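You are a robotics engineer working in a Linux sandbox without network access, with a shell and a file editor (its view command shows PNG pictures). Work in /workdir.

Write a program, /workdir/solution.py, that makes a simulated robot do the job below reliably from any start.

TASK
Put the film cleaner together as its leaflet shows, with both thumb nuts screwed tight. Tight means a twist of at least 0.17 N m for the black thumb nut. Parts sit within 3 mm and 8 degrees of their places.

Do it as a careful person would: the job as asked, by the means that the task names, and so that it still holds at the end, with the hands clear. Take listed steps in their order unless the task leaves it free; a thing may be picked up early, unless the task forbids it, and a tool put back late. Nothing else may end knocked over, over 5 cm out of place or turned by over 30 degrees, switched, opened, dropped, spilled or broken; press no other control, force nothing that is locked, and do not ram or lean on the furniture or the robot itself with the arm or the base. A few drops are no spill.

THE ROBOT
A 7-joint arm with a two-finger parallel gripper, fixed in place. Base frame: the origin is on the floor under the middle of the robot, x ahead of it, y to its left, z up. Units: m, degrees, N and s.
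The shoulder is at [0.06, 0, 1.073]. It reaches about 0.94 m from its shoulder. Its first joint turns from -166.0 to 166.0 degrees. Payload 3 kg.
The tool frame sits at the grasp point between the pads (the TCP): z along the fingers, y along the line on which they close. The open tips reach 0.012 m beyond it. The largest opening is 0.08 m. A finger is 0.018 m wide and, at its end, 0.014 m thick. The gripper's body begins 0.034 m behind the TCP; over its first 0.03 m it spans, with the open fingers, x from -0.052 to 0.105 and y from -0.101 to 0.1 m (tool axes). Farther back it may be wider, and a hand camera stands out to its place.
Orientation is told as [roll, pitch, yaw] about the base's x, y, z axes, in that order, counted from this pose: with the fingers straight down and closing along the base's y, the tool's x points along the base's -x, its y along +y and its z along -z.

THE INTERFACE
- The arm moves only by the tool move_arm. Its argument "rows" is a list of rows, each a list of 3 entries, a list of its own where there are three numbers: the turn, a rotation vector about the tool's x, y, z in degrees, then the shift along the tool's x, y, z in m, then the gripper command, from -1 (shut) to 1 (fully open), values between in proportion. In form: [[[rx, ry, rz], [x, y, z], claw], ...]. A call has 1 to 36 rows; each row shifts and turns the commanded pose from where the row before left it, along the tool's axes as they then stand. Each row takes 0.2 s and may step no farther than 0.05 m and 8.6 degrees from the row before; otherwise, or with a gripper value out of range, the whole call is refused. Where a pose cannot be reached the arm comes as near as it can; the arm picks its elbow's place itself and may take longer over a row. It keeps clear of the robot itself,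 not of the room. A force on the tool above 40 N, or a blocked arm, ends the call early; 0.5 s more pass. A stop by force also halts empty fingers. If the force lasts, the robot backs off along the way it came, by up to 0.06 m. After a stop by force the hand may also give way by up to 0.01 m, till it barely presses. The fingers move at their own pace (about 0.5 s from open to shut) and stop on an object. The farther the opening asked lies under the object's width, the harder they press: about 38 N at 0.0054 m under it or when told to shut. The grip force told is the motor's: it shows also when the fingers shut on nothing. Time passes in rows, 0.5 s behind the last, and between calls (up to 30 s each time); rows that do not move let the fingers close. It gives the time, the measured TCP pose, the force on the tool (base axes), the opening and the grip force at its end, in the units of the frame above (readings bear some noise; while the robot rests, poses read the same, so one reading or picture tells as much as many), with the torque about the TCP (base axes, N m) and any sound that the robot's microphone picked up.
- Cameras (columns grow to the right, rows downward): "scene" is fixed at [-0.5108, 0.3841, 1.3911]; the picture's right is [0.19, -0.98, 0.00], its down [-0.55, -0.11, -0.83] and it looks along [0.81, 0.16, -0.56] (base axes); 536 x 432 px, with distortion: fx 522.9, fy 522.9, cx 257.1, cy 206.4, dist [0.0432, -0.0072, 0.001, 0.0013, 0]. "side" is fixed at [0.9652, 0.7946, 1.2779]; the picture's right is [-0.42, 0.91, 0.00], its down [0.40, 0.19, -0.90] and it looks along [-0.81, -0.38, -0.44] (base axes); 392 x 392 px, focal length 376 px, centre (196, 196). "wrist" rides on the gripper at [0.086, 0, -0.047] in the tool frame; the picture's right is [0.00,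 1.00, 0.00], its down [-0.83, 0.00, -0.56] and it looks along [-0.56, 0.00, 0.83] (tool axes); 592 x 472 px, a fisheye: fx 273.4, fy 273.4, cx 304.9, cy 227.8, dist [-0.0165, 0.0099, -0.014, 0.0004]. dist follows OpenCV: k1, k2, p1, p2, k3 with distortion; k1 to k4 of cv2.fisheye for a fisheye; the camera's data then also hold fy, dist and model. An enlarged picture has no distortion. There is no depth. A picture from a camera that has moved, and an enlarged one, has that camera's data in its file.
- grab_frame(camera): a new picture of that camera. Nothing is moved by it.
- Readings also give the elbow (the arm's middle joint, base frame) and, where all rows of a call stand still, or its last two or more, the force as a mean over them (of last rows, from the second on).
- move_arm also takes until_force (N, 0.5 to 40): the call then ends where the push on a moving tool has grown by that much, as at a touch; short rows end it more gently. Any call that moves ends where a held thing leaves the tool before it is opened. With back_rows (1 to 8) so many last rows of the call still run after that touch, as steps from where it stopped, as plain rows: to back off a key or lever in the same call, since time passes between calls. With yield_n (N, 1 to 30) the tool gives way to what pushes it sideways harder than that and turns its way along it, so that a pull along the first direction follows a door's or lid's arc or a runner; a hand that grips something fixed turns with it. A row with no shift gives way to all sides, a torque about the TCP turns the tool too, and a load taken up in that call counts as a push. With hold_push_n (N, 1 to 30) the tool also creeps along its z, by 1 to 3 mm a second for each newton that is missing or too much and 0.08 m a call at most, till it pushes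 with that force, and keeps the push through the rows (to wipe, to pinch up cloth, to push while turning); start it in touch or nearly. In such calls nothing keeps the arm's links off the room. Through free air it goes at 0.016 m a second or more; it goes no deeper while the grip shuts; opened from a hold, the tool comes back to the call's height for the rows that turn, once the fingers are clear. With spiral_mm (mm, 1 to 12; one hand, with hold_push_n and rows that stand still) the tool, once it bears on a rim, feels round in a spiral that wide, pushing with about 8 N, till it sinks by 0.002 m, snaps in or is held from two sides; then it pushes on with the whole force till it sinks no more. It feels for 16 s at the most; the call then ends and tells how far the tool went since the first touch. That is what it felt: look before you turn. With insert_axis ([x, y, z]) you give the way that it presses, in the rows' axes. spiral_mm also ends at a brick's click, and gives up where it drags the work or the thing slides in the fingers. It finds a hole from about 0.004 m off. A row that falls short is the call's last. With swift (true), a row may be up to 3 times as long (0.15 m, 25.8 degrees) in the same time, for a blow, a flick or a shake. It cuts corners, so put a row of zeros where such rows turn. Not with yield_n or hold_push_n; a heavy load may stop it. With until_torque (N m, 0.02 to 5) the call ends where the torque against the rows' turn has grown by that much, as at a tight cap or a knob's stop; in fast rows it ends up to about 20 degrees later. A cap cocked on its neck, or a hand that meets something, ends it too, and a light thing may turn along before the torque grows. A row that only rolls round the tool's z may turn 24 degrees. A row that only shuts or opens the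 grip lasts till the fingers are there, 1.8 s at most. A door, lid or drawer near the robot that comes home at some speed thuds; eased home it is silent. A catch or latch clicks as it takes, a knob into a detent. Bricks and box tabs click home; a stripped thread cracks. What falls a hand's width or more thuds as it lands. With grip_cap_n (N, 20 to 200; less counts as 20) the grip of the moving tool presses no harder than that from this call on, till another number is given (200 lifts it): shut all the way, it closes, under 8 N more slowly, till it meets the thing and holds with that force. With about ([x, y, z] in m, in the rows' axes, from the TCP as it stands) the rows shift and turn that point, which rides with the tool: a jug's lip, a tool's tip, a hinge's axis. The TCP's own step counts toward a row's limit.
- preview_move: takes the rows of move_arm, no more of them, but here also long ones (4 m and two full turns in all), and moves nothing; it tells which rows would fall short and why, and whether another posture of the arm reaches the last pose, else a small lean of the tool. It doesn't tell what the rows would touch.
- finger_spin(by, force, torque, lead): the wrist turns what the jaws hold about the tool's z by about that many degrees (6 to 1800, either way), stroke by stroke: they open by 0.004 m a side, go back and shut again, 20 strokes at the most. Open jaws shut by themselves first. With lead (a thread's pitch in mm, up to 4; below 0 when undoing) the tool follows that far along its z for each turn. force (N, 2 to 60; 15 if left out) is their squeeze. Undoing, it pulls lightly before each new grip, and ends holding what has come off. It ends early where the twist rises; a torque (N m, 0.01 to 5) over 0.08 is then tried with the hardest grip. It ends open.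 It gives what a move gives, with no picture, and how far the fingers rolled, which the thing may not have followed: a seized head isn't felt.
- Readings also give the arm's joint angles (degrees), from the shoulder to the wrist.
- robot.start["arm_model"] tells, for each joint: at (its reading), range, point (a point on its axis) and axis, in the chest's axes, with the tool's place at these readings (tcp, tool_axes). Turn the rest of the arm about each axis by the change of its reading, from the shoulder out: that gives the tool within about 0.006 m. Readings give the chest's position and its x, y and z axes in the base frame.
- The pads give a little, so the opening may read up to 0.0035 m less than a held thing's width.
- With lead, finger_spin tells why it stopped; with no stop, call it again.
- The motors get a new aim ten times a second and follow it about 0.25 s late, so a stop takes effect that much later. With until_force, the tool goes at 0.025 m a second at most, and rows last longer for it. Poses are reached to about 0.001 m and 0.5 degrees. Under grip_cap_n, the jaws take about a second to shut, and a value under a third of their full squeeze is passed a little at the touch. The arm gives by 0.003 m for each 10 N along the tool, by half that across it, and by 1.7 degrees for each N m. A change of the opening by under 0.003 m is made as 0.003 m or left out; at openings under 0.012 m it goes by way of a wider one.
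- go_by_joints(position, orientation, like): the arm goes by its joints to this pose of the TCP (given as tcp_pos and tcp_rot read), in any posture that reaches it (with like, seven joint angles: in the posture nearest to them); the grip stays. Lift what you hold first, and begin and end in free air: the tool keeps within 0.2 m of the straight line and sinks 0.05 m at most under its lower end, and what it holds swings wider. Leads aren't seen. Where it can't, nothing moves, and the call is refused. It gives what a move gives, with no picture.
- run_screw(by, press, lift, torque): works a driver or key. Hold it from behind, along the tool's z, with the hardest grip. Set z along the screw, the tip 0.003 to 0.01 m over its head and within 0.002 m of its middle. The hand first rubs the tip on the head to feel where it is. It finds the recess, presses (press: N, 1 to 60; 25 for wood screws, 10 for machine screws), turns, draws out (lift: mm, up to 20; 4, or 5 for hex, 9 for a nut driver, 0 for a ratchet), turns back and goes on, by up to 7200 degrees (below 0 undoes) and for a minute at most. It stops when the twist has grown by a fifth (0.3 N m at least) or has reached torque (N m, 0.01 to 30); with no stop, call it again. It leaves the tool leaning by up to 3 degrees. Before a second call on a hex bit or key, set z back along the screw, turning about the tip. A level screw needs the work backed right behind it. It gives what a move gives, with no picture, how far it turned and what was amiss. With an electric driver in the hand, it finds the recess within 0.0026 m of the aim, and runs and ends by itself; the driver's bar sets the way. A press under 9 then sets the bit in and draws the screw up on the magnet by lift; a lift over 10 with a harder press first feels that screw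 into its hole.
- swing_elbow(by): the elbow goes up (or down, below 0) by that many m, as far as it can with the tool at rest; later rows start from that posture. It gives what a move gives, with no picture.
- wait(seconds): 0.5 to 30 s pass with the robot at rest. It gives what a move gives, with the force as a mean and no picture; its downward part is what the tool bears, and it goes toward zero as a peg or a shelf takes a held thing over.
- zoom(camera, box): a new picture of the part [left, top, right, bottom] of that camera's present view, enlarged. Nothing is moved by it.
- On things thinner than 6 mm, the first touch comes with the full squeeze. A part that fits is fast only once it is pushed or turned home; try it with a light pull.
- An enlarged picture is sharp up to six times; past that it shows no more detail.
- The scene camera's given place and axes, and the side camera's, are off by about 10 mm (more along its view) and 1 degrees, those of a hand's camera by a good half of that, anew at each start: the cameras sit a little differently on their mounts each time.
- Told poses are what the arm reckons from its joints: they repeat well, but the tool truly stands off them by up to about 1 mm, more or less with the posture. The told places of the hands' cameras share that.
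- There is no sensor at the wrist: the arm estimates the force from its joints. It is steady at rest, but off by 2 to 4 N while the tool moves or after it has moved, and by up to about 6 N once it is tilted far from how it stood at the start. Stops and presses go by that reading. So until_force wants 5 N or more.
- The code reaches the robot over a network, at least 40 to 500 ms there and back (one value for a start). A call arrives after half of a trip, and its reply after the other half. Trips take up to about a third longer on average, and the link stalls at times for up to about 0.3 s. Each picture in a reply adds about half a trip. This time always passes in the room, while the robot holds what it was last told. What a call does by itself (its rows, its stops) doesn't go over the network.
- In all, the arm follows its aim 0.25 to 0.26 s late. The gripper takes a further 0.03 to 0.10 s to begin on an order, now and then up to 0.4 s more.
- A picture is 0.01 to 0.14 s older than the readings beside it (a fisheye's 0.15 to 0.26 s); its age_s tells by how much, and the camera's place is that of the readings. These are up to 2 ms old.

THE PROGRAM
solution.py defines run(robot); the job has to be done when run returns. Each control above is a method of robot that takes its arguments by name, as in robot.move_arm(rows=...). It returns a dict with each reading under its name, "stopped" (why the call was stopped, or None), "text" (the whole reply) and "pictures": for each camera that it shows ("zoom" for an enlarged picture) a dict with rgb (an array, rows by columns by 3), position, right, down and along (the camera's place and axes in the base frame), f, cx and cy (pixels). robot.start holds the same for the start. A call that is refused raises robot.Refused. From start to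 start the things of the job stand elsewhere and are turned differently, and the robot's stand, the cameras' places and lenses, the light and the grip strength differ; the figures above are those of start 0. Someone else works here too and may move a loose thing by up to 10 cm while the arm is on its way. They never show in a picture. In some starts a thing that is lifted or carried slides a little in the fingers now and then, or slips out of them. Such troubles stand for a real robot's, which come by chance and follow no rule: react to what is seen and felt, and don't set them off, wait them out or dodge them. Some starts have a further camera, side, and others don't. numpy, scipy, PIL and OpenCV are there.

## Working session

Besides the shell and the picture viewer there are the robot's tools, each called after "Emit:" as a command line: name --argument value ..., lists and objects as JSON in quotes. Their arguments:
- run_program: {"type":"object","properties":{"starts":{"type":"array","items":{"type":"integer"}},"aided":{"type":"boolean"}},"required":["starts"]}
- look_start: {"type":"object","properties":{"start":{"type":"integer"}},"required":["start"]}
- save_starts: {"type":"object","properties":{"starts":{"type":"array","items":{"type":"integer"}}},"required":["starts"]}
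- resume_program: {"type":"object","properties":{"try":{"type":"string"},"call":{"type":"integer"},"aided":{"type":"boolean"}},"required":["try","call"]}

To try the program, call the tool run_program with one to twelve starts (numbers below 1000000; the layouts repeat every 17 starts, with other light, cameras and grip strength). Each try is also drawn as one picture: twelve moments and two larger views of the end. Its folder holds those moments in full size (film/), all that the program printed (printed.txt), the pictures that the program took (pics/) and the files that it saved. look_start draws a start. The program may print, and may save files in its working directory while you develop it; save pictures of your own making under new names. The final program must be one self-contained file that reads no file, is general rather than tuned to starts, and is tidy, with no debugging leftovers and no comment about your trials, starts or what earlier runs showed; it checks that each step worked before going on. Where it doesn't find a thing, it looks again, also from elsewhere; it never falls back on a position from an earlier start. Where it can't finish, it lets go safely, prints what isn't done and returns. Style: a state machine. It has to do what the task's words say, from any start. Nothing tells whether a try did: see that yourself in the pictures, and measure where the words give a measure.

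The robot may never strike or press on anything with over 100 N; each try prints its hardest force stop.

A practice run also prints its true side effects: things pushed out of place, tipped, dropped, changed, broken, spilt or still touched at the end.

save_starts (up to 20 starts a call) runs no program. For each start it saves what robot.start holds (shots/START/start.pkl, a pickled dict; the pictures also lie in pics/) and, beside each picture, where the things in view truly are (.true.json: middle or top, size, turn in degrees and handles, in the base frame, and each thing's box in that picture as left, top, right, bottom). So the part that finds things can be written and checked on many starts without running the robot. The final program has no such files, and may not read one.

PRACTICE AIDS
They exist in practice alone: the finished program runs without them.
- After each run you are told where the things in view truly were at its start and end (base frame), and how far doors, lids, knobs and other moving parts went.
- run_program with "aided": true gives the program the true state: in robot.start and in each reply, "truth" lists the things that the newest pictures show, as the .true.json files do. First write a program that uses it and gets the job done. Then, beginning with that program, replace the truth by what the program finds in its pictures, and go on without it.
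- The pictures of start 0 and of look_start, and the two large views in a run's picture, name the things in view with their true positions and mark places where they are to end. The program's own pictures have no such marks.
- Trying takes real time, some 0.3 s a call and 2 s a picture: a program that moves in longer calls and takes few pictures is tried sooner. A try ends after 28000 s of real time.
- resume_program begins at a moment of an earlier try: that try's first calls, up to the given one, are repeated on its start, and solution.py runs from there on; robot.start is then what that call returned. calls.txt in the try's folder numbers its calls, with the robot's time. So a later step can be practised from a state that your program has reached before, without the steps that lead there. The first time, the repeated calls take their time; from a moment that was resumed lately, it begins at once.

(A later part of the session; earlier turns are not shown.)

View /workdir/pics/z.png

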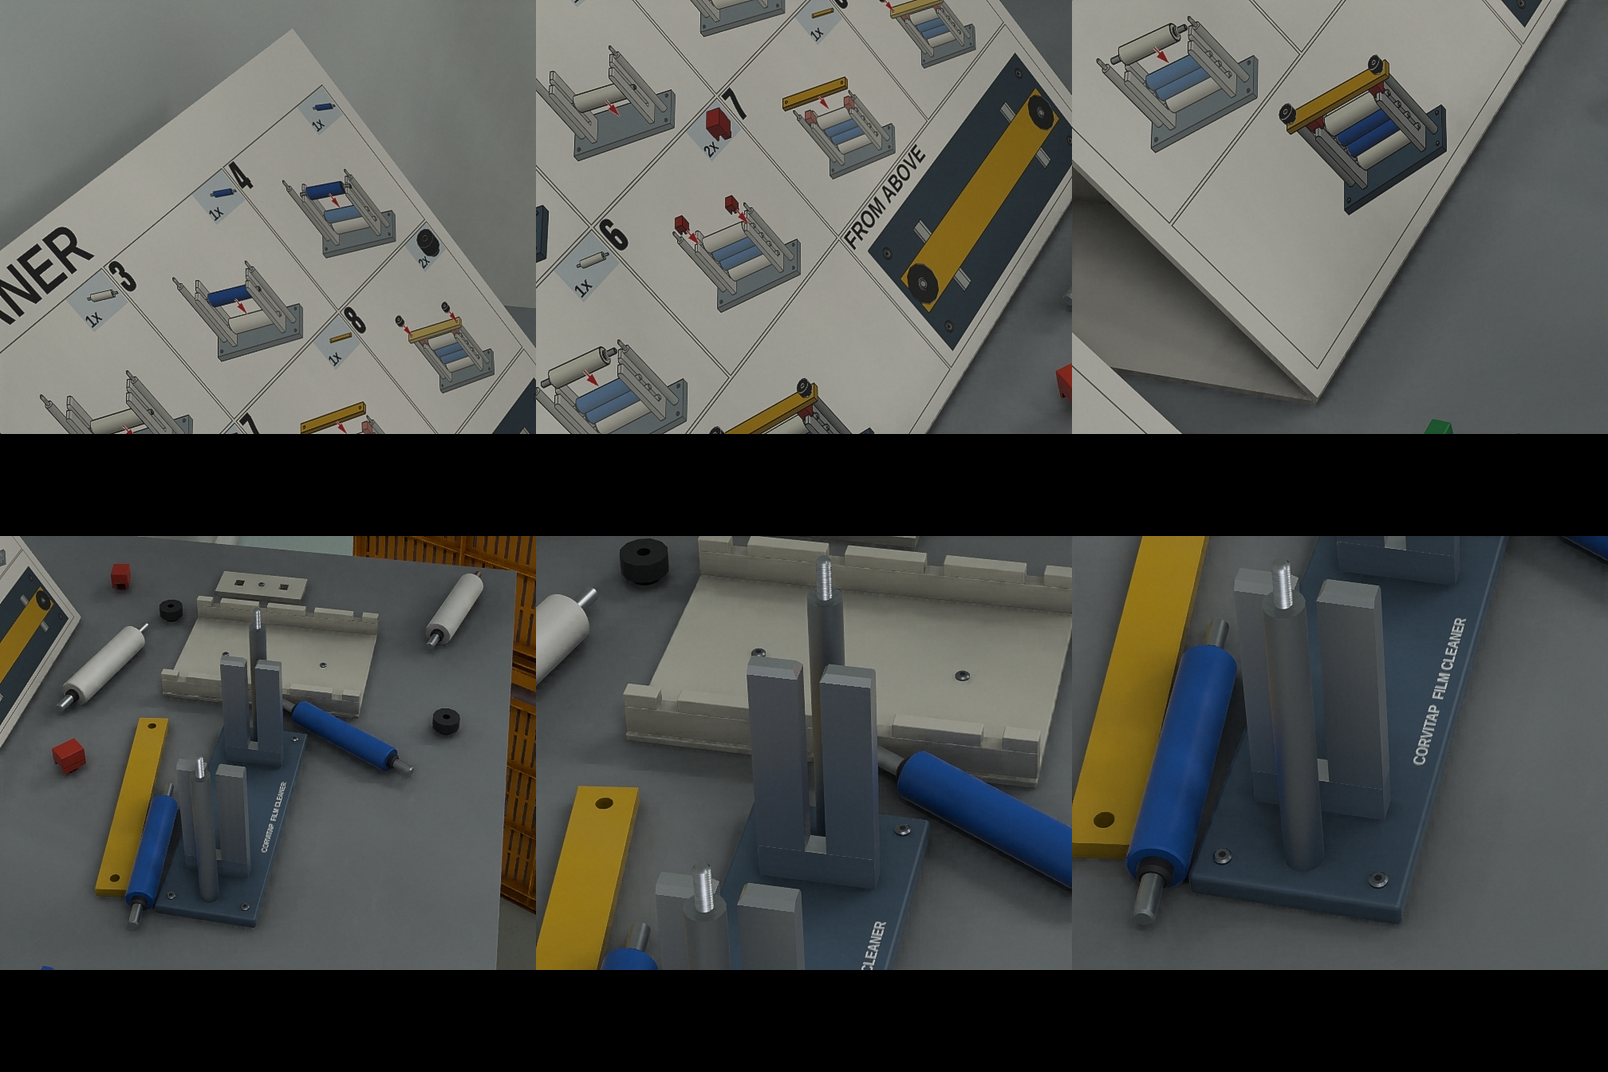

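View /workdir/runs/002_start0/film.png

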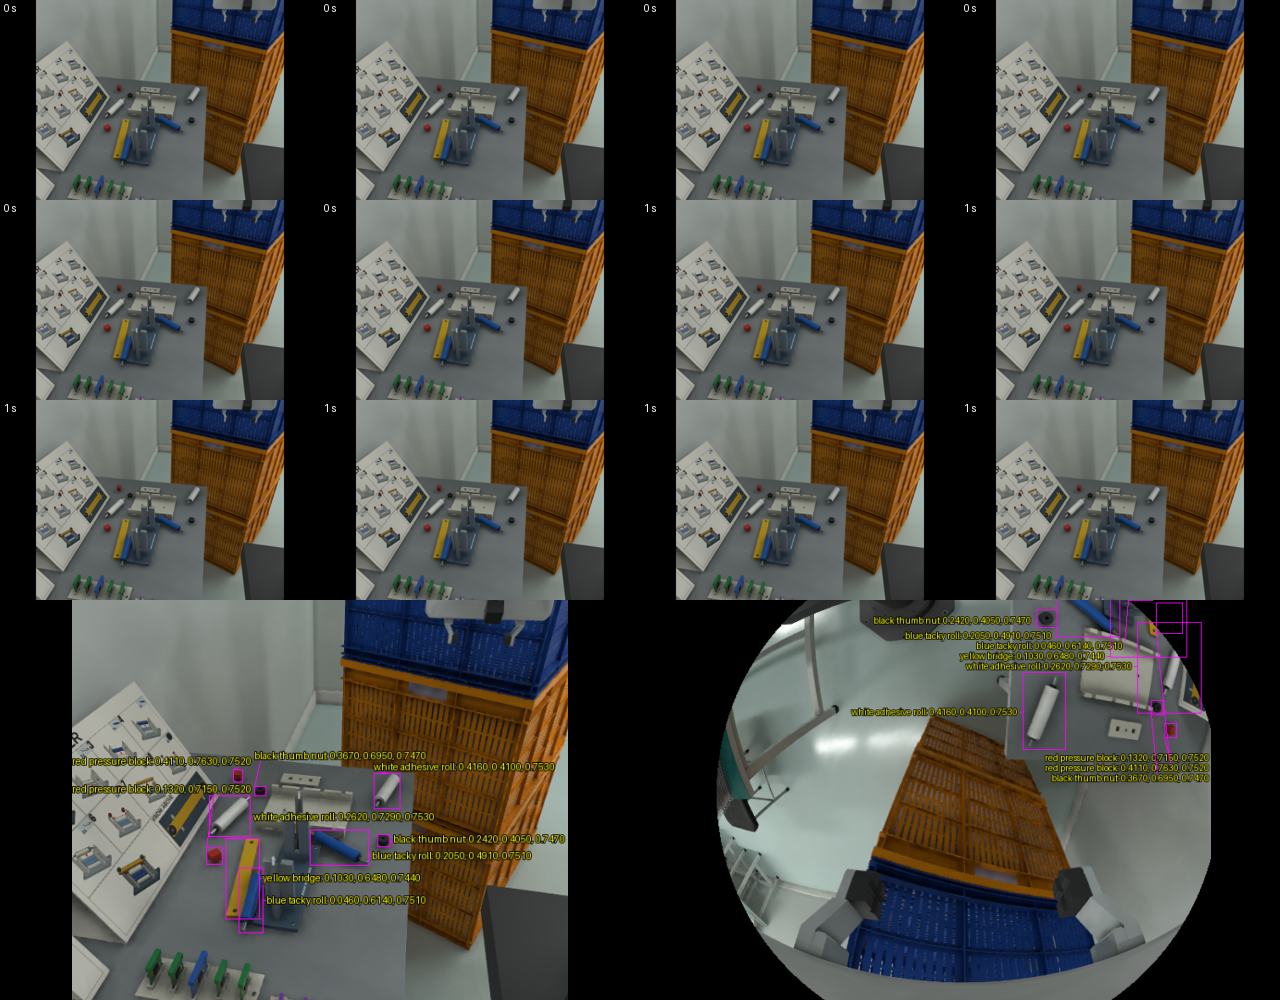

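```bash
cd /workdir; python3 - <<'EOF'
import json,glob,pickle
for i in range(17):
    T={}
    for f in glob.glob(f'shots/{i}/pics/*.true.json'):
        for t in json.load(open(f))['things']:
            T[(t['name'],tuple(t['centre']))]=t
    s=pickle.load(open(f'shots/{i}/start.pkl','rb'))
    print('--',i,s['tcp_pos'],len(T))
    for k in sorted(T):
        t=T[k]; print('   ',t['name'][:10],t['centre'],t['yaw'],t['tilt'],t['foot_top_z'],[k for k in t if k not in('name','centre','size','yaw','tilt','foot_top_z','box')])
EOF
```

```text
-- 0 [0.402, 0.2718, 1.1051] 9
    black thum [0.242, 0.405, 0.747] -66.0 0 [0.74, 0.755] []
    black thum [0.367, 0.695, 0.747] 90.0 0 [0.74, 0.755] []
    blue tacky [0.046, 0.614, 0.751] -174.0 75 [0.737, 0.764] []
    blue tacky [0.205, 0.491, 0.751] 61.0 141 [0.735, 0.766] []
    red pressu [0.132, 0.715, 0.752] -130.0 0 [0.74, 0.764] []
    red pressu [0.411, 0.763, 0.752] -79.0 0 [0.74, 0.764] []
    white adhe [0.262, 0.729, 0.753] 165.0 6 [0.739, 0.767] []
    white adhe [0.416, 0.41, 0.753] 164.0 6 [0.739, 0.767] []
    yellow bri [0.103, 0.648, 0.744] 8.0 0 [0.74, 0.748] []
-- 1 [0.4107, 0.077, 1.1088] 9
    black thum [0.414, 0.362, 0.747] 135.0 0 [0.74, 0.755] []
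    black thum [0.513, 0.604, 0.747] -78.0 0 [0.74, 0.755] []
    blue tacky [0.231, 0.546, 0.751] -37.0 6 [0.739, 0.763] []
    blue tacky [0.569, 0.294, 0.751] 1.0 6 [0.739, 0.763] []
    red pressu [0.422, 0.504, 0.752] -171.0 0 [0.74, 0.764] []
    red pressu [0.651, 0.594, 0.752] 108.0 0 [0.74, 0.764] []
    white adhe [0.398, 0.594, 0.753] -134.0 6 [0.739, 0.767] []
    white adhe [0.51, 0.451, 0.762] 0.0 0 [0.749, 0.775] []
    yellow bri [0.234, 0.582, 0.744] 145.0 0 [0.74, 0.748] []
-- 2 [0.0865, -0.3783, 1.0562] 9
    black thum [-0.002, -0.596, 0.747] -33.0 0 [0.74, 0.755] []
    black thum [0.108, -0.447, 0.747] -47.0 0 [0.74, 0.755] []
    blue tacky [0.223, -0.773, 0.751] 50.0 6 [0.739, 0.763] []
    blue tacky [0.357, -0.583, 0.752] -38.0 1 [0.739, 0.765] []
    red pressu [0.041, -0.668, 0.752] 67.0 0 [0.74, 0.764] []
    red pressu [0.307, -0.692, 0.752] -16.0 0 [0.74, 0.764] []
    white adhe [0.118, -0.555, 0.756] 144.0 4 [0.738, 0.775] []
    white adhe [0.422, -0.525, 0.761] -58.0 6 [0.747, 0.775] []
    yellow bri [0.424, -0.498, 0.744] -109.0 0 [0.74, 0.748] []
-- 3 [-0.2156, 0.5164, 1.0976] 16
    black thum [0.222, 0.516, 0.747] 164.0 0 [0.74, 0.755] []
    black thum [0.382, 0.587, 0.747] 167.0 0 [0.74, 0.755] []
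    blue patte [-0.122, 0.539, 0.766] 0.0 3 [0.744, 0.788] []
    blue tacky [0.221, 0.627, 0.751] 177.0 6 [0.739, 0.763] []
    blue tacky [0.515, 0.412, 0.751] 38.0 163 [0.737, 0.765] []
    green driv [-0.122, 0.471, 0.766] 0.0 3 [0.744, 0.788] []
    green driv [-0.122, 0.505, 0.766] 0.0 3 [0.744, 0.788] []
    green driv [-0.122, 0.573, 0.766] 0.0 3 [0.744, 0.788] []
    green driv [-0.122, 0.607, 0.766] 0.0 3 [0.744, 0.788] []
    purple bla [-0.135, 0.382, 0.755] 0.0 0 [0.745, 0.764] []
    purple bla [-0.135, 0.416, 0.755] 0.0 0 [0.745, 0.764] []
    red pressu [0.363, 0.351, 0.752] 174.0 0 [0.74, 0.764] []
    red pressu [0.477, 0.58, 0.752] 175.0 0 [0.74, 0.764] []
    white adhe [0.109, 0.445, 0.763] 91.0 6 [0.749, 0.777] []
    white adhe [0.121, 0.556, 0.753] -168.0 6 [0.739, 0.767] []
    yellow bri [0.067, 0.575, 0.744] -158.0 0 [0.74, 0.748] []
-- 4 [-0.0922, 0.4762, 1.1408] 16
    black thum [0.527, 0.437, 0.747] 61.0 0 [0.74, 0.755] []
    black thum [0.572, 0.551, 0.747] 101.0 0 [0.74, 0.755] []
    blue patte [-0.022, 0.539, 0.766] 0.0 3 [0.744, 0.788] []
    blue tacky [0.189, 0.533, 0.759] -8.0 6 [0.747, 0.771] []
    blue tacky [0.43, 0.339, 0.753] -119.0 30 [0.735, 0.771] []
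    green driv [-0.022, 0.471, 0.766] 0.0 3 [0.744, 0.788] []
    green driv [-0.022, 0.505, 0.766] 0.0 3 [0.744, 0.788] []
    green driv [-0.022, 0.573, 0.766] 0.0 3 [0.744, 0.788] []
    green driv [-0.022, 0.607, 0.766] 0.0 3 [0.744, 0.788] []
    purple bla [-0.035, 0.382, 0.755] 0.0 0 [0.745, 0.764] []
    purple bla [-0.035, 0.416, 0.755] 0.0 0 [0.745, 0.764] []
    red pressu [0.539, 0.636, 0.752] 76.0 0 [0.74, 0.764] []
    red pressu [0.547, 0.722, 0.752] -126.0 0 [0.74, 0.764] []
    white adhe [0.407, 0.624, 0.753] -15.0 6 [0.739, 0.767] []
    white adhe [0.41, 0.547, 0.762] 0.0 0 [0.749, 0.775] []
    yellow bri [0.171, 0.542, 0.744] 9.0 0 [0.74, 0.748] []
-- 5 [0.4038, 0.0734, 1.1237] 9
    black thum [0.354, 0.179, 0.747] 77.0 0 [0.74, 0.755] []
    black thum [0.673, 0.529, 0.747] 108.0 0 [0.74, 0.755] []
    blue tacky [0.247, 0.421, 0.756] -133.0 8 [0.737, 0.775] []
    blue tacky [0.273, 0.567, 0.761] 14.0 6 [0.749, 0.773] []
    red pressu [0.422, 0.161, 0.752] 101.0 0 [0.74, 0.764] []
    red pressu [0.477, 0.267, 0.752] 64.0 0 [0.74, 0.764] []
    white adhe [0.313, 0.331, 0.753] 120.0 6 [0.739, 0.767] []
    white adhe [0.397, 0.383, 0.762] -45.0 0 [0.749, 0.775] []
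    yellow bri [0.333, 0.618, 0.744] -55.0 0 [0.74, 0.748] []
-- 6 [0.1689, 0.3398, 1.0727] 9
    black thum [0.14, 0.452, 0.747] 33.0 0 [0.74, 0.755] []
    black thum [0.484, 0.58, 0.747] -160.0 0 [0.74, 0.755] []
    blue tacky [0.107, 0.647, 0.761] -148.0 6 [0.749, 0.773] []
    blue tacky [0.328, 0.502, 0.751] -20.0 6 [0.739, 0.763] []
    red pressu [0.274, 0.754, 0.752] -134.0 0 [0.74, 0.764] []
    red pressu [0.427, 0.501, 0.752] 176.0 0 [0.74, 0.764] []
    white adhe [0.31, 0.697, 0.762] 0.0 0 [0.749, 0.775] []
    white adhe [0.487, 0.72, 0.753] -75.0 6 [0.739, 0.767] []
    yellow bri [0.051, 0.747, 0.744] 175.0 0 [0.74, 0.748] []
-- 7 [0.4169, 0.2185, 1.1228] 9
    black thum [0.341, 0.425, 0.747] 178.0 0 [0.74, 0.755] []
    black thum [0.487, 0.448, 0.747] -36.0 0 [0.74, 0.755] []
    blue tacky [0.43, 0.631, 0.751] 4.0 6 [0.739, 0.763] []
    blue tacky [0.439, 0.69, 0.751] 7.0 6 [0.739, 0.763] []
    red pressu [0.13, 0.657, 0.752] 39.0 0 [0.74, 0.764] []
    red pressu [0.423, 0.393, 0.752] 168.0 0 [0.74, 0.764] []
    white adhe [0.023, 0.614, 0.753] -76.0 6 [0.739, 0.767] []
    white adhe [0.336, 0.31, 0.753] 21.0 107 [0.737, 0.769] []
    yellow bri [0.269, 0.459, 0.744] 85.0 0 [0.74, 0.748] []
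-- 8 [0.4588, -0.091, 1.0713] 9
    black thum [0.713, -0.023, 0.747] 107.0 0 [0.74, 0.755] []
    black thum [0.918, 0.107, 0.747] -16.0 0 [0.74, 0.755] []
    blue tacky [0.526, 0.355, 0.759] 27.0 6 [0.747, 0.771] []
    blue tacky [0.541, -0.025, 0.751] -26.0 6 [0.739, 0.763] []
    red pressu [0.593, 0.01, 0.752] 90.0 0 [0.74, 0.764] []
    red pressu [0.654, -0.148, 0.752] -20.0 0 [0.74, 0.764] []
    white adhe [0.644, 0.064, 0.762] -45.0 0 [0.749, 0.775] []
    white adhe [0.716, 0.192, 0.755] 89.0 3 [0.739, 0.772] []
    yellow bri [0.56, 0.33, 0.744] -53.0 0 [0.74, 0.748] []
-- 9 [0.3141, 0.4493, 1.1362] 14
    black thum [0.354, 0.226, 0.747] 159.0 0 [0.74, 0.755] []
    black thum [0.47, 0.085, 0.747] -166.0 0 [0.74, 0.755] []
    blue patte [0.224, 0.679, 0.766] -45.0 3 [0.744, 0.788] []
    blue tacky [0.362, 0.331, 0.751] 53.0 63 [0.736, 0.766] []
    blue tacky [0.584, 0.433, 0.751] -60.0 6 [0.739, 0.763] []
    green driv [0.176, 0.631, 0.766] -45.0 3 [0.744, 0.788] []
    green driv [0.2, 0.655, 0.766] -45.0 3 [0.744, 0.788] []
    green driv [0.248, 0.703, 0.766] -45.0 3 [0.744, 0.788] []
    purple bla [0.128, 0.602, 0.755] -45.0 0 [0.745, 0.764] []
    red pressu [0.475, 0.572, 0.752] 176.0 0 [0.74, 0.764] []
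    red pressu [0.674, 0.321, 0.752] -79.0 0 [0.74, 0.764] []
    white adhe [0.334, 0.422, 0.763] 49.0 6 [0.749, 0.777] []
    white adhe [0.624, 0.205, 0.753] 39.0 6 [0.739, 0.767] []
    yellow bri [0.339, 0.598, 0.744] 1.0 0 [0.74, 0.748] []
-- 10 [0.2298, 0.4223, 1.0951] 9
    black thum [0.225, 0.695, 0.747] -160.0 0 [0.74, 0.755] []
    black thum [0.483, 0.482, 0.747] -162.0 0 [0.74, 0.755] []
    blue tacky [0.102, 0.655, 0.756] 169.0 174 [0.738, 0.775] []
    blue tacky [0.369, 0.415, 0.751] 24.0 6 [0.739, 0.763] []
    red pressu [0.223, 0.739, 0.752] -17.0 0 [0.74, 0.764] []
    red pressu [0.492, 0.384, 0.752] 156.0 0 [0.74, 0.764] []
    white adhe [0.134, 0.568, 0.763] -91.0 6 [0.749, 0.777] []
    white adhe [0.332, 0.677, 0.756] -92.0 4 [0.739, 0.774] []
    yellow bri [0.063, 0.666, 0.744] -118.0 0 [0.74, 0.748] []
-- 11 [0.022, 0.4081, 1.0906] 16
    black thum [0.342, 0.333, 0.747] -79.0 0 [0.74, 0.755] []
    black thum [0.411, 0.687, 0.747] 46.0 0 [0.74, 0.755] []
    blue patte [-0.172, 0.539, 0.766] 0.0 3 [0.744, 0.788] []
    blue tacky [0.245, 0.308, 0.751] -170.0 21 [0.737, 0.765] []
    blue tacky [0.263, 0.635, 0.751] 25.0 107 [0.737, 0.765] []
    green driv [-0.172, 0.471, 0.766] 0.0 3 [0.744, 0.788] []
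    green driv [-0.172, 0.505, 0.766] 0.0 3 [0.744, 0.788] []
    purple bla [-0.185, 0.314, 0.755] 0.0 0 [0.745, 0.764] []
    purple bla [-0.185, 0.348, 0.755] 0.0 0 [0.745, 0.764] []
    purple bla [-0.185, 0.382, 0.755] 0.0 0 [0.745, 0.764] []
    purple bla [-0.185, 0.416, 0.755] 0.0 0 [0.745, 0.764] []
    red pressu [0.39, 0.374, 0.752] 96.0 0 [0.74, 0.764] []
    red pressu [0.439, 0.592, 0.752] 167.0 0 [0.74, 0.764] []
    white adhe [0.053, 0.535, 0.753] 29.0 122 [0.735, 0.771] []
    white adhe [0.26, 0.451, 0.762] 0.0 0 [0.749, 0.775] []
    yellow bri [0.024, 0.599, 0.744] 14.0 0 [0.74, 0.748] []
-- 12 [0.405, 0.3303, 1.1378] 9
    black thum [0.212, 0.761, 0.747] 175.0 0 [0.74, 0.755] []
    black thum [0.362, 0.444, 0.747] 44.0 0 [0.74, 0.755] []
    blue tacky [0.06, 0.469, 0.751] 161.0 136 [0.735, 0.767] []
    blue tacky [0.386, 0.571, 0.754] 95.0 7 [0.738, 0.77] []
    red pressu [0.414, 0.439, 0.752] 110.0 0 [0.74, 0.764] []
    red pressu [0.417, 0.677, 0.752] 36.0 0 [0.74, 0.764] []
    white adhe [0.152, 0.743, 0.753] 123.0 170 [0.738, 0.768] []
    white adhe [0.26, 0.601, 0.762] 0.0 0 [0.749, 0.775] []
    yellow bri [0.014, 0.743, 0.744] -2.0 0 [0.74, 0.748] []
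-- 13 [0.3897, 0.1289, 1.0626] 11
    black thum [0.511, 0.039, 0.747] -167.0 0 [0.74, 0.755] []
    black thum [0.6, 0.32, 0.747] 122.0 0 [0.74, 0.755] []
    blue tacky [0.44, 0.436, 0.755] 179.0 175 [0.738, 0.772] []
    blue tacky [0.561, 0.481, 0.751] 137.0 6 [0.739, 0.763] []
    purple bla [0.197, 0.388, 0.755] -45.0 0 [0.745, 0.764] []
    purple bla [0.221, 0.412, 0.755] -45.0 0 [0.745, 0.764] []
    red pressu [0.567, 0.015, 0.752] 18.0 0 [0.74, 0.764] []
    red pressu [0.892, 0.226, 0.752] 95.0 0 [0.74, 0.764] []
    white adhe [0.495, 0.207, 0.753] -166.0 177 [0.739, 0.767] []
    white adhe [0.74, 0.178, 0.756] -113.0 52 [0.733, 0.779] []
    yellow bri [0.494, 0.448, 0.744] -42.0 0 [0.74, 0.748] []
-- 14 [0.3899, 0.4016, 1.0651] 9
    black thum [0.291, 0.678, 0.747] 44.0 0 [0.74, 0.755] []
    black thum [0.448, 0.441, 0.747] 99.0 0 [0.74, 0.755] []
    blue tacky [0.119, 0.729, 0.751] 179.0 6 [0.739, 0.763] []
    blue tacky [0.218, 0.445, 0.751] 12.0 6 [0.739, 0.763] []
    red pressu [0.476, 0.499, 0.752] -161.0 0 [0.74, 0.764] []
    red pressu [0.483, 0.556, 0.752] -77.0 0 [0.74, 0.764] []
    white adhe [0.09, 0.605, 0.762] -93.0 8 [0.739, 0.785] []
    white adhe [0.31, 0.551, 0.762] 0.0 0 [0.749, 0.775] []
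    yellow bri [0.04, 0.664, 0.744] -161.0 0 [0.74, 0.748] []
-- 15 [0.2744, 0.4878, 1.1284] 9
    black thum [0.089, 0.468, 0.747] -7.0 0 [0.74, 0.755] []
    black thum [0.398, 0.551, 0.747] 108.0 0 [0.74, 0.755] []
    blue tacky [0.331, 0.452, 0.753] 62.0 164 [0.736, 0.77] []
    blue tacky [0.415, 0.707, 0.751] 165.0 6 [0.739, 0.763] []
    red pressu [0.471, 0.619, 0.752] -154.0 0 [0.74, 0.764] []
    red pressu [0.5, 0.497, 0.752] 93.0 0 [0.74, 0.764] []
    white adhe [0.045, 0.651, 0.758] -60.0 4 [0.741, 0.776] []
    white adhe [0.431, 0.447, 0.753] -92.0 6 [0.739, 0.767] []
    yellow bri [0.057, 0.702, 0.744] 1.0 0 [0.74, 0.748] []
-- 16 [0.107, 0.3737, 1.0523] 16
    black thum [0.238, 0.662, 0.747] 19.0 0 [0.74, 0.755] []
    black thum [0.471, 0.33, 0.747] -24.0 0 [0.74, 0.755] []
    blue patte [-0.122, 0.589, 0.766] 0.0 3 [0.744, 0.788] []
    blue tacky [0.127, 0.615, 0.759] 161.0 6 [0.747, 0.771] []
    blue tacky [0.464, 0.435, 0.751] 56.0 6 [0.739, 0.763] []
    green driv [-0.122, 0.521, 0.766] 0.0 3 [0.744, 0.788] []
    green driv [-0.122, 0.555, 0.766] 0.0 3 [0.744, 0.788] []
    purple bla [-0.135, 0.364, 0.755] 0.0 0 [0.745, 0.764] []
    purple bla [-0.135, 0.398, 0.755] 0.0 0 [0.745, 0.764] []
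    purple bla [-0.135, 0.432, 0.755] 0.0 0 [0.745, 0.764] []
    purple bla [-0.135, 0.466, 0.755] 0.0 0 [0.745, 0.764] []
    red pressu [0.21, 0.352, 0.752] 79.0 0 [0.74, 0.764] []
    red pressu [0.489, 0.63, 0.752] 1.0 0 [0.74, 0.764] []
    white adhe [0.31, 0.501, 0.762] 0.0 0 [0.749, 0.775] []
    white adhe [0.31, 0.597, 0.762] 0.0 0 [0.749, 0.775] []
    yellow bri [0.052, 0.652, 0.744] 153.0 0 [0.74, 0.748] []
```

```bash
cd /workdir; python3 - <<'EOF'
from PIL import Image
ims=[Image.open(f'shots/{i}/pics/000_wrist.png').resize((355,283)) for i in range(17)]
W=Image.new('RGB',(355*5,283*4))
for j,im in enumerate(ims):
    W.paste(im,((j%5)*355,(j//5)*283))
W.save(f'pics/w.png')
ims=[Image.open(f'shots/{i}/pics/000_side.png').resize((300,300)) for i in range(17)]
W=Image.new('RGB',(300*6,300*3))
for j,im in enumerate(ims):
    W.paste(im,((j%6)*300,(j//6)*300))
W.save(f'pics/s.png')
EOF
```

```text
(no output)
```

View /workdir/pics/w.png

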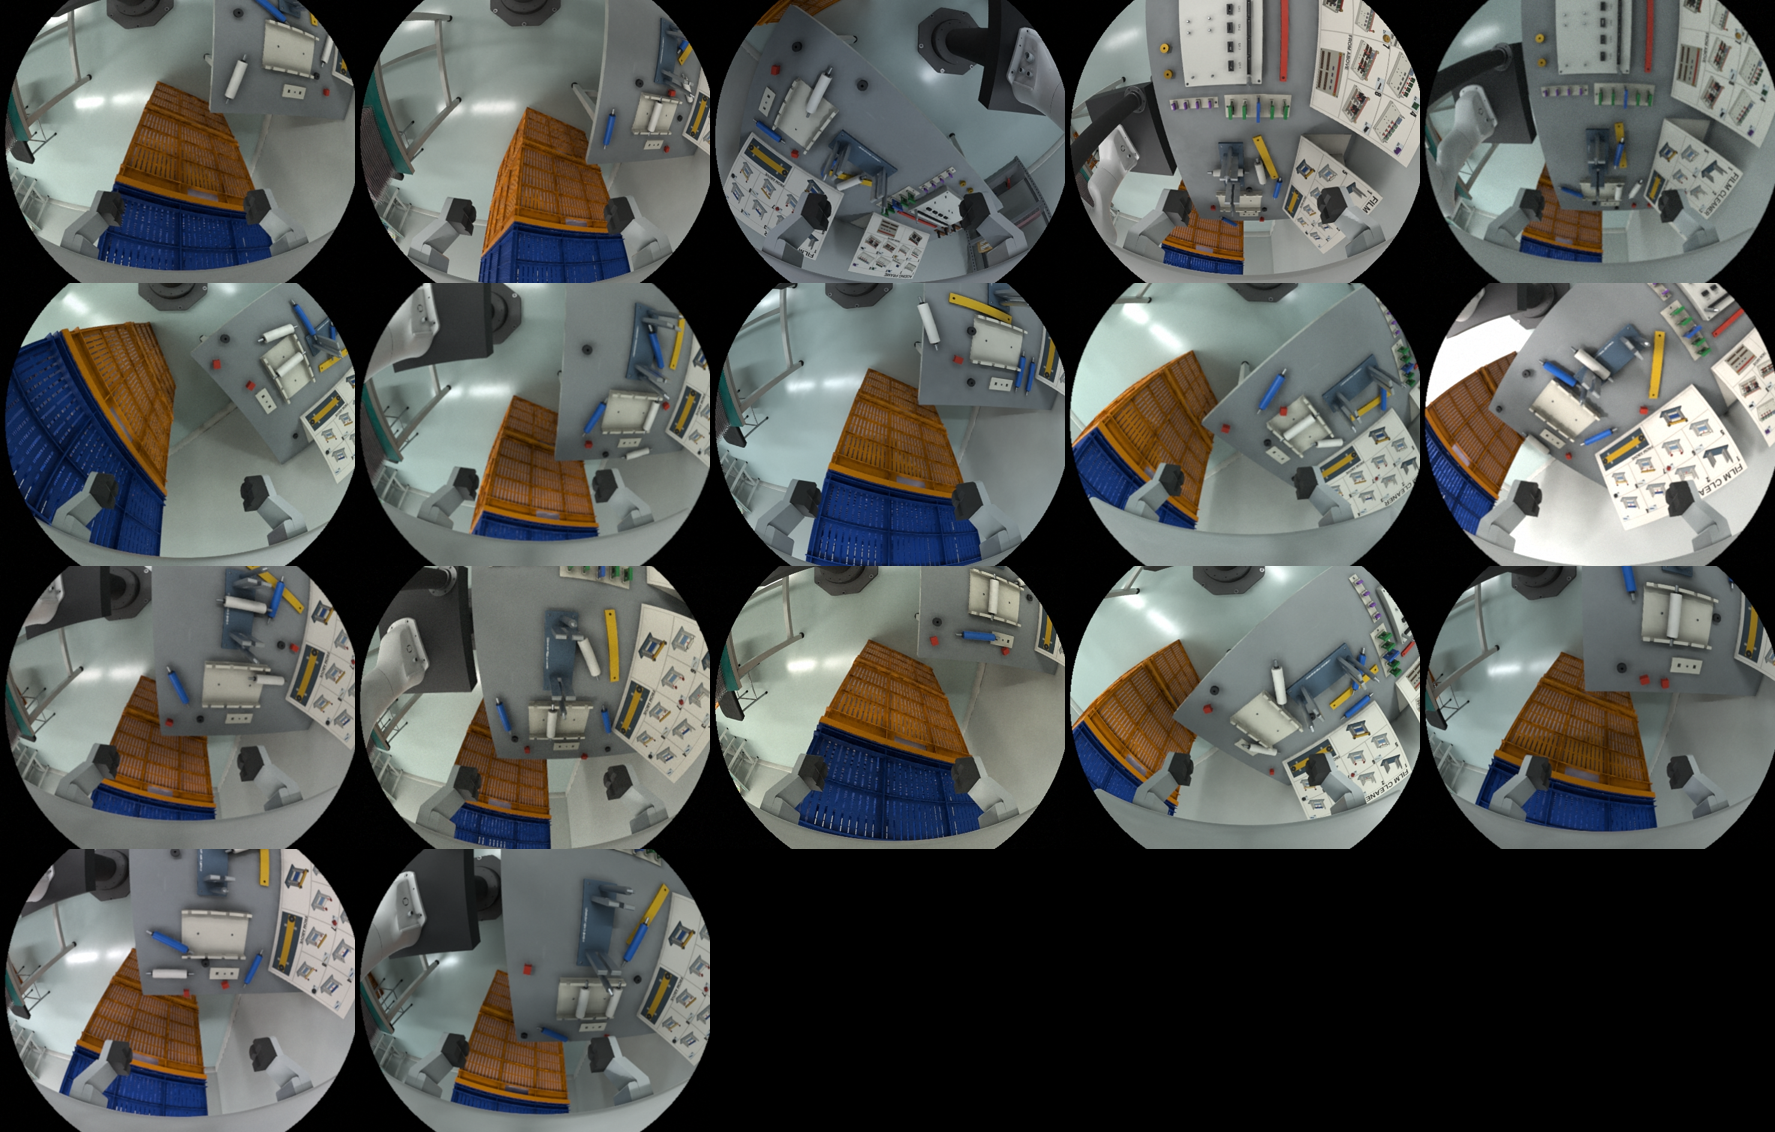

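View /workdir/pics/s.png

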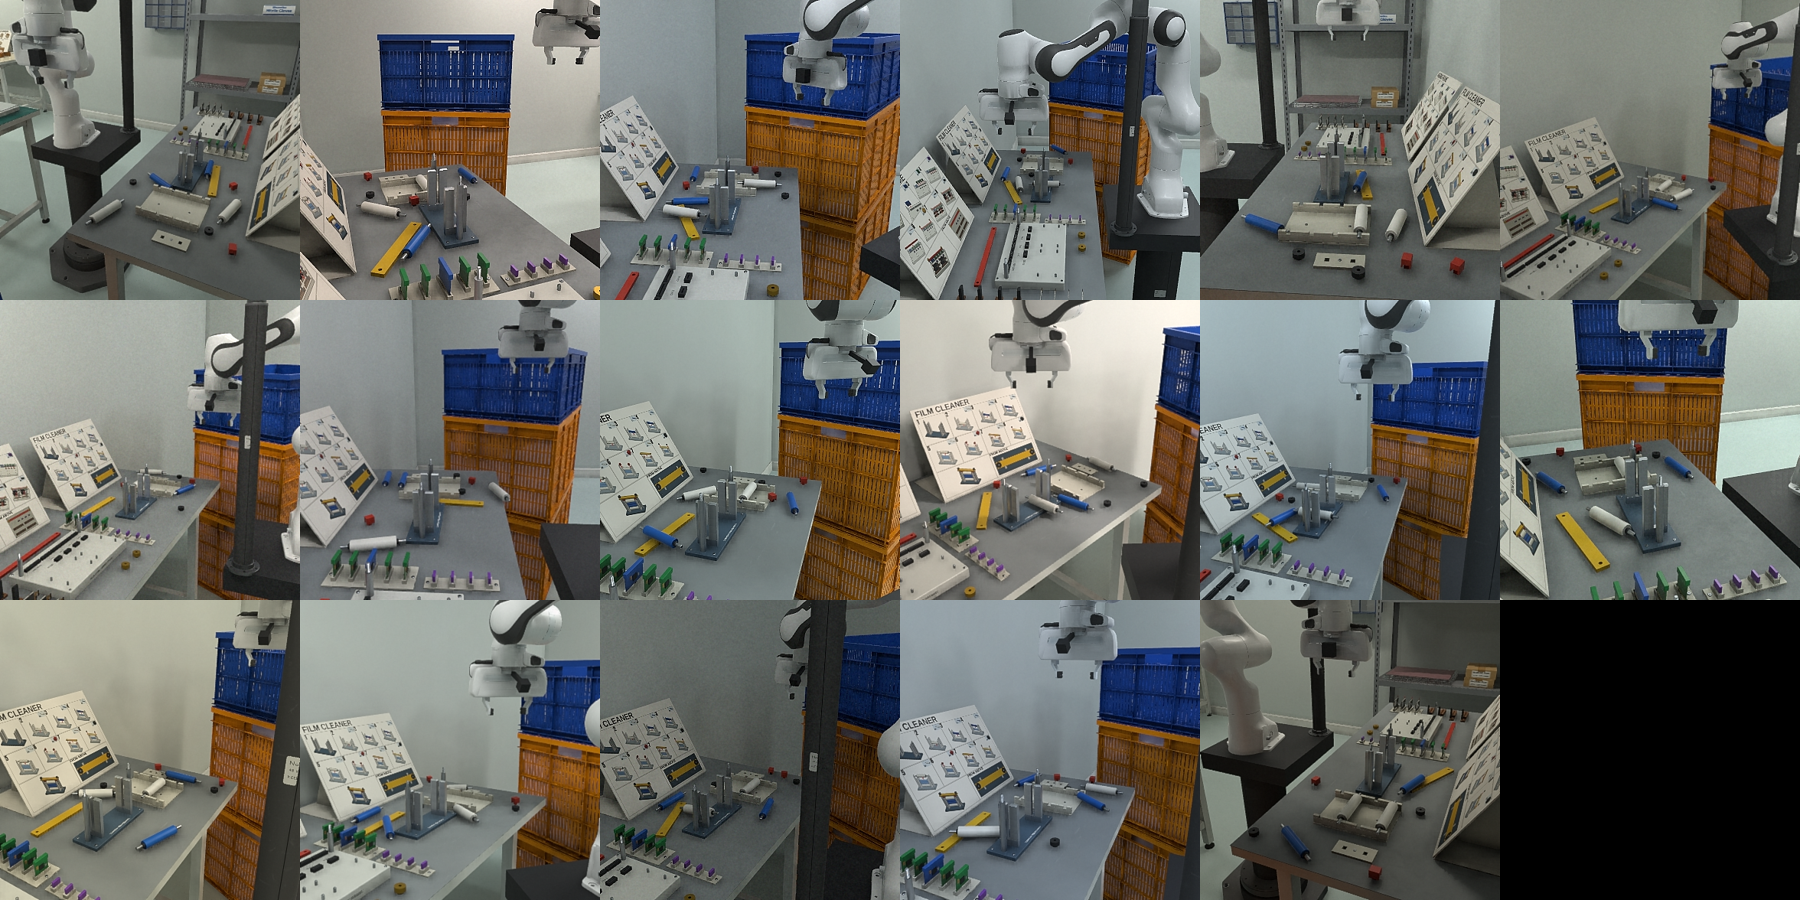

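```bash
mkdir -p /workdir/dev; cd /workdir; cat > dev/lib.py <<'EOF'
import numpy as np, cv2, pickle
from scipy.spatial.transform import Rotation as Rot
R0=np.diag([-1.,1,-1])
def rpy2R(rpy): return Rot.from_euler('xyz',rpy,degrees=True).as_matrix()@R0
def R2rpy(R): return Rot.from_matrix(R@R0).as_euler('xyz',degrees=True)
class Arm:
    def __init__(s,robot):
        s.r=robot; s.last=robot.start; s.claw=1.0; s.log=[]
    @property
    def p(s): return np.array(s.last['tcp_pos'])
    @property
    def R(s): return rpy2R(s.last['tcp_rot'])
    def rows(s,p,R,step=0.04,dstep=7,p0=None,R_0=None):
        p0=s.p if p0 is None else p0; R_0=s.R if R_0 is None else R_0
        rv=Rot.from_matrix(R_0.T@R).as_rotvec()
        n=max(1,int(np.ceil(max(np.linalg.norm(p-p0)/step,np.degrees(np.linalg.norm(rv))/dstep))))
        out=[]
        for i in range(n):
            Ri=R_0@Rot.from_rotvec(rv*i/n).as_matrix()
            out.append([np.degrees(rv/n).tolist(),(Ri.T@(p-p0)/n).tolist(),s.claw])
        return out
    def go(s,p,rpy=None,R=None,step=0.04,**kw):
        p=np.array(p,float)
        if R is None: R=s.R if rpy is None else rpy2R(rpy)
        rows=s.rows(p,R,step)
        for i in range(0,len(rows),36):
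            s.last=s.r.move_arm(rows=rows[i:i+36],**kw)
            if s.last['stopped']: break
        print('go',p.round(4),R2rpy(R).round(1),'->',s.last['tcp_pos'],s.last['tcp_rot'],s.last['wrist_force'],s.last['finger_gap'],s.last['stopped'],list(s.last.get('pictures',{})))
        return s.last
    def grip(s,c,**kw):
        s.claw=c
        s.last=s.r.move_arm(rows=[[[0,0,0],[0,0,0],c]],**kw)
        print('grip',c,s.last['finger_gap'],s.last['grip_force'],s.last['wrist_force'])
        return s.last
def project(c,P):
    P=np.atleast_2d(P)-np.array(c['position'])
    x,y,z=P@np.array(c['right']),P@np.array(c['down']),P@np.array(c['along'])
    m=c.get('model'); f=c['f']
    if m=='fisheye':
        r=np.hypot(x,y)+1e-12; t=np.arctan2(r,z); k=c['dist']
        td=t*(1+k[0]*t**2+k[1]*t**4+k[2]*t**6+k[3]*t**8)
        return np.stack([c['cx']+f*td*x/r,c['cy']+f*td*y/r],1)
    x=x/z;y=y/z
    if m=='radial':
        k1,k2,p1,p2,k3=c['dist']; r2=x*x+y*y; g=1+k1*r2+k2*r2**2+k3*r2**3
        x,y=x*g+2*p1*x*y+p2*(r2+2*x*x),y*g+p1*(r2+2*y*y)+2*p2*x*y
    return np.stack([c['cx']+f*x,c['cy']+f*y],1)
def rays(c,uv):
    uv=np.atleast_2d(np.array(uv,float)); x=(uv[:,0]-c['cx'])/c['f']; y=(uv[:,1]-c['cy'])/c['f']; m=c.get('model')
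    if m=='fisheye':
        td=np.hypot(x,y)+1e-12; t=td.copy(); k=c['dist']
        for _ in range(10): t=td/(1+k[0]*t**2+k[1]*t**4+k[2]*t**6+k[3]*t**8)
        d=np.stack([np.sin(t)*x/td,np.sin(t)*y/td,np.cos(t)],1)
    else:
        if m=='radial':
            q=cv2.undistortPoints(np.stack([x,y],1)[:,None],np.eye(3),np.array(c['dist'],float))[:,0]; x,y=q.T
        d=np.stack([x,y,np.ones_like(x)],1); d/=np.linalg.norm(d,axis=1)[:,None]
    return d@np.array([c['right'],c['down'],c['along']])
def onplane(c,uv,z):
    d=rays(c,uv); o=np.array(c['position']); return o+d*((z-o[2])/d[:,2])[:,None]
def tri(obs):
    A=np.zeros((3,3));b=np.zeros(3)
    for c,uv in obs:
        d=rays(c,uv)[0];M=np.eye(3)-np.outer(d,d);A+=M;b+=M@np.array(c['position'])
    return np.linalg.solve(A,b)
def zoom_at(robot,cam,c,P,half):
    u,v=project(c,P)[0]; h,w=c['rgb'].shape[:2]
    hw=half; hh=half*h/w
    u=np.clip(u,hw,w-hw); v=np.clip(v,hh,h-hh)
    return robot.zoom(camera=cam,box=[int(u-hw),int(v-hh),int(u+hw),int(v+hh)])
EOF
python3 - <<'EOF'
import sys; sys.path.insert(0,'/workdir/dev')
from lib import *
import json
c=json.load(open('/workdir/shots/0/pics/000_scene.json'))
print(onplane(c,[[194,348],[244,355],[268,265],[160,200],[370,187],[60,370],[160,205]],0.745))
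EOF
cat > solution.py <<'EOF'
import sys; sys.path.insert(0,'/workdir/dev')
from lib import *
def run(robot):
    a=Arm(robot)
    print(open('/workdir/dev/lib.py').read()[:50])
    r=a.go([0.15,0.5,1.08],[0,0,60])
    print(r['text'])
    r=a.go([0.11,0.55,1.0],[0,0,90])
    print(r['text'])
    w=robot.grab_frame(camera='wrist')
    print(w['text'], w.keys())
    w=w['pictures']['wrist']
    z=robot.zoom(camera='wrist',box=[150,20,450,260]); print(z['text'],{k:v for k,v in z['pictures']['zoom'].items() if k!='rgb'},w['along'],w['right'])
    z=zoom_at(robot,'wrist',w,[0.132,0.715,0.752],40); print(z['text'],{k:v for k,v in z['pictures']['zoom'].items() if k!='rgb'})
    sc=robot.grab_frame(camera='scene')['pictures']['scene']
    zoom_at(robot,'scene',sc,a.p+[0,0,0.06],110)
    sd=robot.grab_frame(camera='side')['pictures']['side']
    zoom_at(robot,'side',sd,a.p+[0,0,0.06],70)
EOF
```

```text
[[ 0.01760565  0.58636541  0.745     ]
 [ 0.01887481  0.50642583  0.745     ]
 [ 0.23523647  0.50625823  0.745     ]
 [ 0.40913309  0.7820811   0.745     ]
 [ 0.55333314  0.32121856  0.745     ]
 [-0.05901231  0.77149328  0.745     ]
 [ 0.39003396  0.77528122  0.745     ]]
```

Emit:
run_program --starts '[0]' --aided true

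```text
start 0: the program ran to its end; ended at 5 s after 9 calls; force stops 0; side effects: none; picture: runs/003_start0/film.png
truly, at the start (base frame, m): white adhesive roll middle [0.416, 0.41, 0.753], turned 164.0 degrees; blue tacky roll middle [0.205, 0.491, 0.751], turned 61.0 degrees; blue tacky roll middle [0.046, 0.614, 0.751], turned -174.0 degrees; white adhesive roll middle [0.262, 0.729, 0.753], turned 165.0 degrees; red pressure block middle [0.132, 0.715, 0.752], turned -130.0 degrees; red pressure block middle [0.411, 0.763, 0.752], turned -79.0 degrees; yellow bridge middle [0.103, 0.648, 0.744], turned 8.0 degrees; black thumb nut middle [0.242, 0.405, 0.747], turned -66.0 degrees; black thumb nut middle [0.367, 0.695, 0.747], turned 90.0 degrees
truly, at the end (base frame, m): white adhesive roll middle [0.416, 0.41, 0.753], turned 164.0 degrees; blue tacky roll middle [0.205, 0.491, 0.751], turned 61.0 degrees; blue tacky roll middle [0.046, 0.614, 0.751], turned -174.0 degrees; white adhesive roll middle [0.262, 0.729, 0.753], turned 165.0 degrees; red pressure block middle [0.132, 0.715, 0.752], turned -130.0 degrees; red pressure block middle [0.411, 0.763, 0.752], turned -79.0 degrees; yellow bridge middle [0.103, 0.648, 0.744], turned 8.0 degrees; black thumb nut middle [0.242, 0.405, 0.747], turned -66.0 degrees; black thumb nut middle [0.367, 0.695, 0.747], turned 90.0 degrees; green driver card middle [-0.122, 0.571, 0.766], turned 0.0 degrees; green driver card middle [-0.122, 0.605, 0.766], turned 0.0 degrees; blue pattern card middle [-0.122, 0.639, 0.766], turned 0.0 degrees; purple blade fuse middle [-0.135, 0.516, 0.755], turned 0.0 degrees; green driver card middle [-0.122, 0.673, 0.766], turned 0.0 degrees; purple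 blade fuse middle [-0.135, 0.482, 0.755], turned 0.0 degrees; purple blade fuse middle [-0.135, 0.448, 0.755], turned 0.0 degrees
import numpy as np, cv2, pickle
from scipy.spatial
go [0.15 0.5  1.08] [ 0.  0. 60.] -> [0.1495, 0.4999, 1.0805] [0.1, 0.1, 60.2] [0.5, 1.8, -1.8] 0.08 None []
t: 2.4
tcp_pos: [0.1495, 0.4999, 1.0805]
tcp_rot: [0.1, 0.1, 60.2]
wrist_force: [0.5, 1.8, -1.8]
torque: [-0.15, -0.06, 0.02]
finger_gap: 0.08
grip_force: 0.0
joint angles: [57.1, -7.7, 22.0, 125.4, 3.4, 61.8, 17.1]
elbow: [0.0521, 0.045, 1.3961]
joints allow a turn about the tool's z of: [100.0, -220.0]
chest position: [0.0001, 0.0001, 1.073]
chest axes: [[1.0, 0.0, 0.0], [0.0, 1.0, 0.0], [0.0, 0.0, 1.0]]
go [0.11 0.55 1.  ] [ 0.  0. 90.] -> [0.1105, 0.5503, 0.9997] [-0.2, 0.0, 90.0] [0.5, 1.1, 0.4] 0.08 None []
t: 3.9
tcp_pos: [0.1105, 0.5503, 0.9997]
tcp_rot: [-0.2, 0.0, 90.0]
wrist_force: [0.5, 1.1, 0.4]
torque: [-0.11, -0.06, -0.04]
finger_gap: 0.08
grip_force: 0.0
joint angles: [59.8, 6.0, 25.4, 122.8, -3.6, 51.8, -2.7]
elbow: [0.083, 0.111, 1.379]
joints allow a turn about the tool's z of: [120.0, -240.0]
chest position: [0.0002, 0.0001, 1.073]
chest axes: [[1.0, 0.0, -0.0001], [0.0, 1.0, 0.0], [0.0001, 0.0, 1.0]]
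taken dict_keys(['stopped', 'text', 'taken', 'truth', 'pictures'])
1.31 times; it has an f, cx and cy of its own {'position': array([0.1097, 0.465 , 1.0475]), 'right': array([-1.0e+00, -1.0e-04, -3.3e-03]), 'down': array([-0.002 ,  0.8269,  0.5624]), 'along': array([ 0.0027,  0.5624, -0.8269]), 'f': 358.5, 'cx': 309.3, 'cy': 479.4, 'age_s': 0.195} [ 0.0025  0.5621 -0.827 ] [-1.0e+00 -6.0e-04 -3.4e-03]
7.19 times; it has an f, cx and cy of its own {'position': array([0.11  , 0.4654, 1.0472]), 'right': array([-1.e+00,  6.e-04, -3.e-03]), 'down': array([-0.0013,  0.8269,  0.5623]), 'along': array([ 0.0029,  0.5623, -0.8269]), 'f': 1966.6, 'cx': 414.9, 'cy': 86.4, 'age_s': 0.195}
```

```bash
cd /workdir; cat > dev/mont.py <<'EOF'
import sys
from PIL import Image, ImageDraw
out=sys.argv[1]; n=int(sys.argv[2]); sc=float(sys.argv[3]); fs=sys.argv[4:]
ims=[Image.open(f).convert('RGB') for f in fs]
ims=[i.resize((int(i.width*sc),int(i.height*sc)),Image.LANCZOS) for i in ims]
w=max(i.width for i in ims);h=max(i.height for i in ims)
W=Image.new('RGB',(w*n,h*((len(ims)+n-1)//n)))
for j,im in enumerate(ims):
    ImageDraw.Draw(im).text((2,2),fs[j].split('/')[-1],fill=(255,255,0))
    W.paste(im,((j%n)*w,(j//n)*h))
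W.save(out)
EOF
ls runs/003_start0/pics; python3 dev/mont.py pics/a.png 3 1 $(ls runs/003_start0/pics/*.png | grep -v 000_)
```

```text
000_scene.json
000_scene.png
000_side.json
000_side.png
000_wrist.json
000_wrist.png
003_wrist.json
003_wrist.png
004_zoom.json
004_zoom.png
005_zoom.json
005_zoom.png
006_scene.json
006_scene.png
007_zoom.json
007_zoom.png
008_side.json
008_side.png
009_zoom.json
009_zoom.png
```

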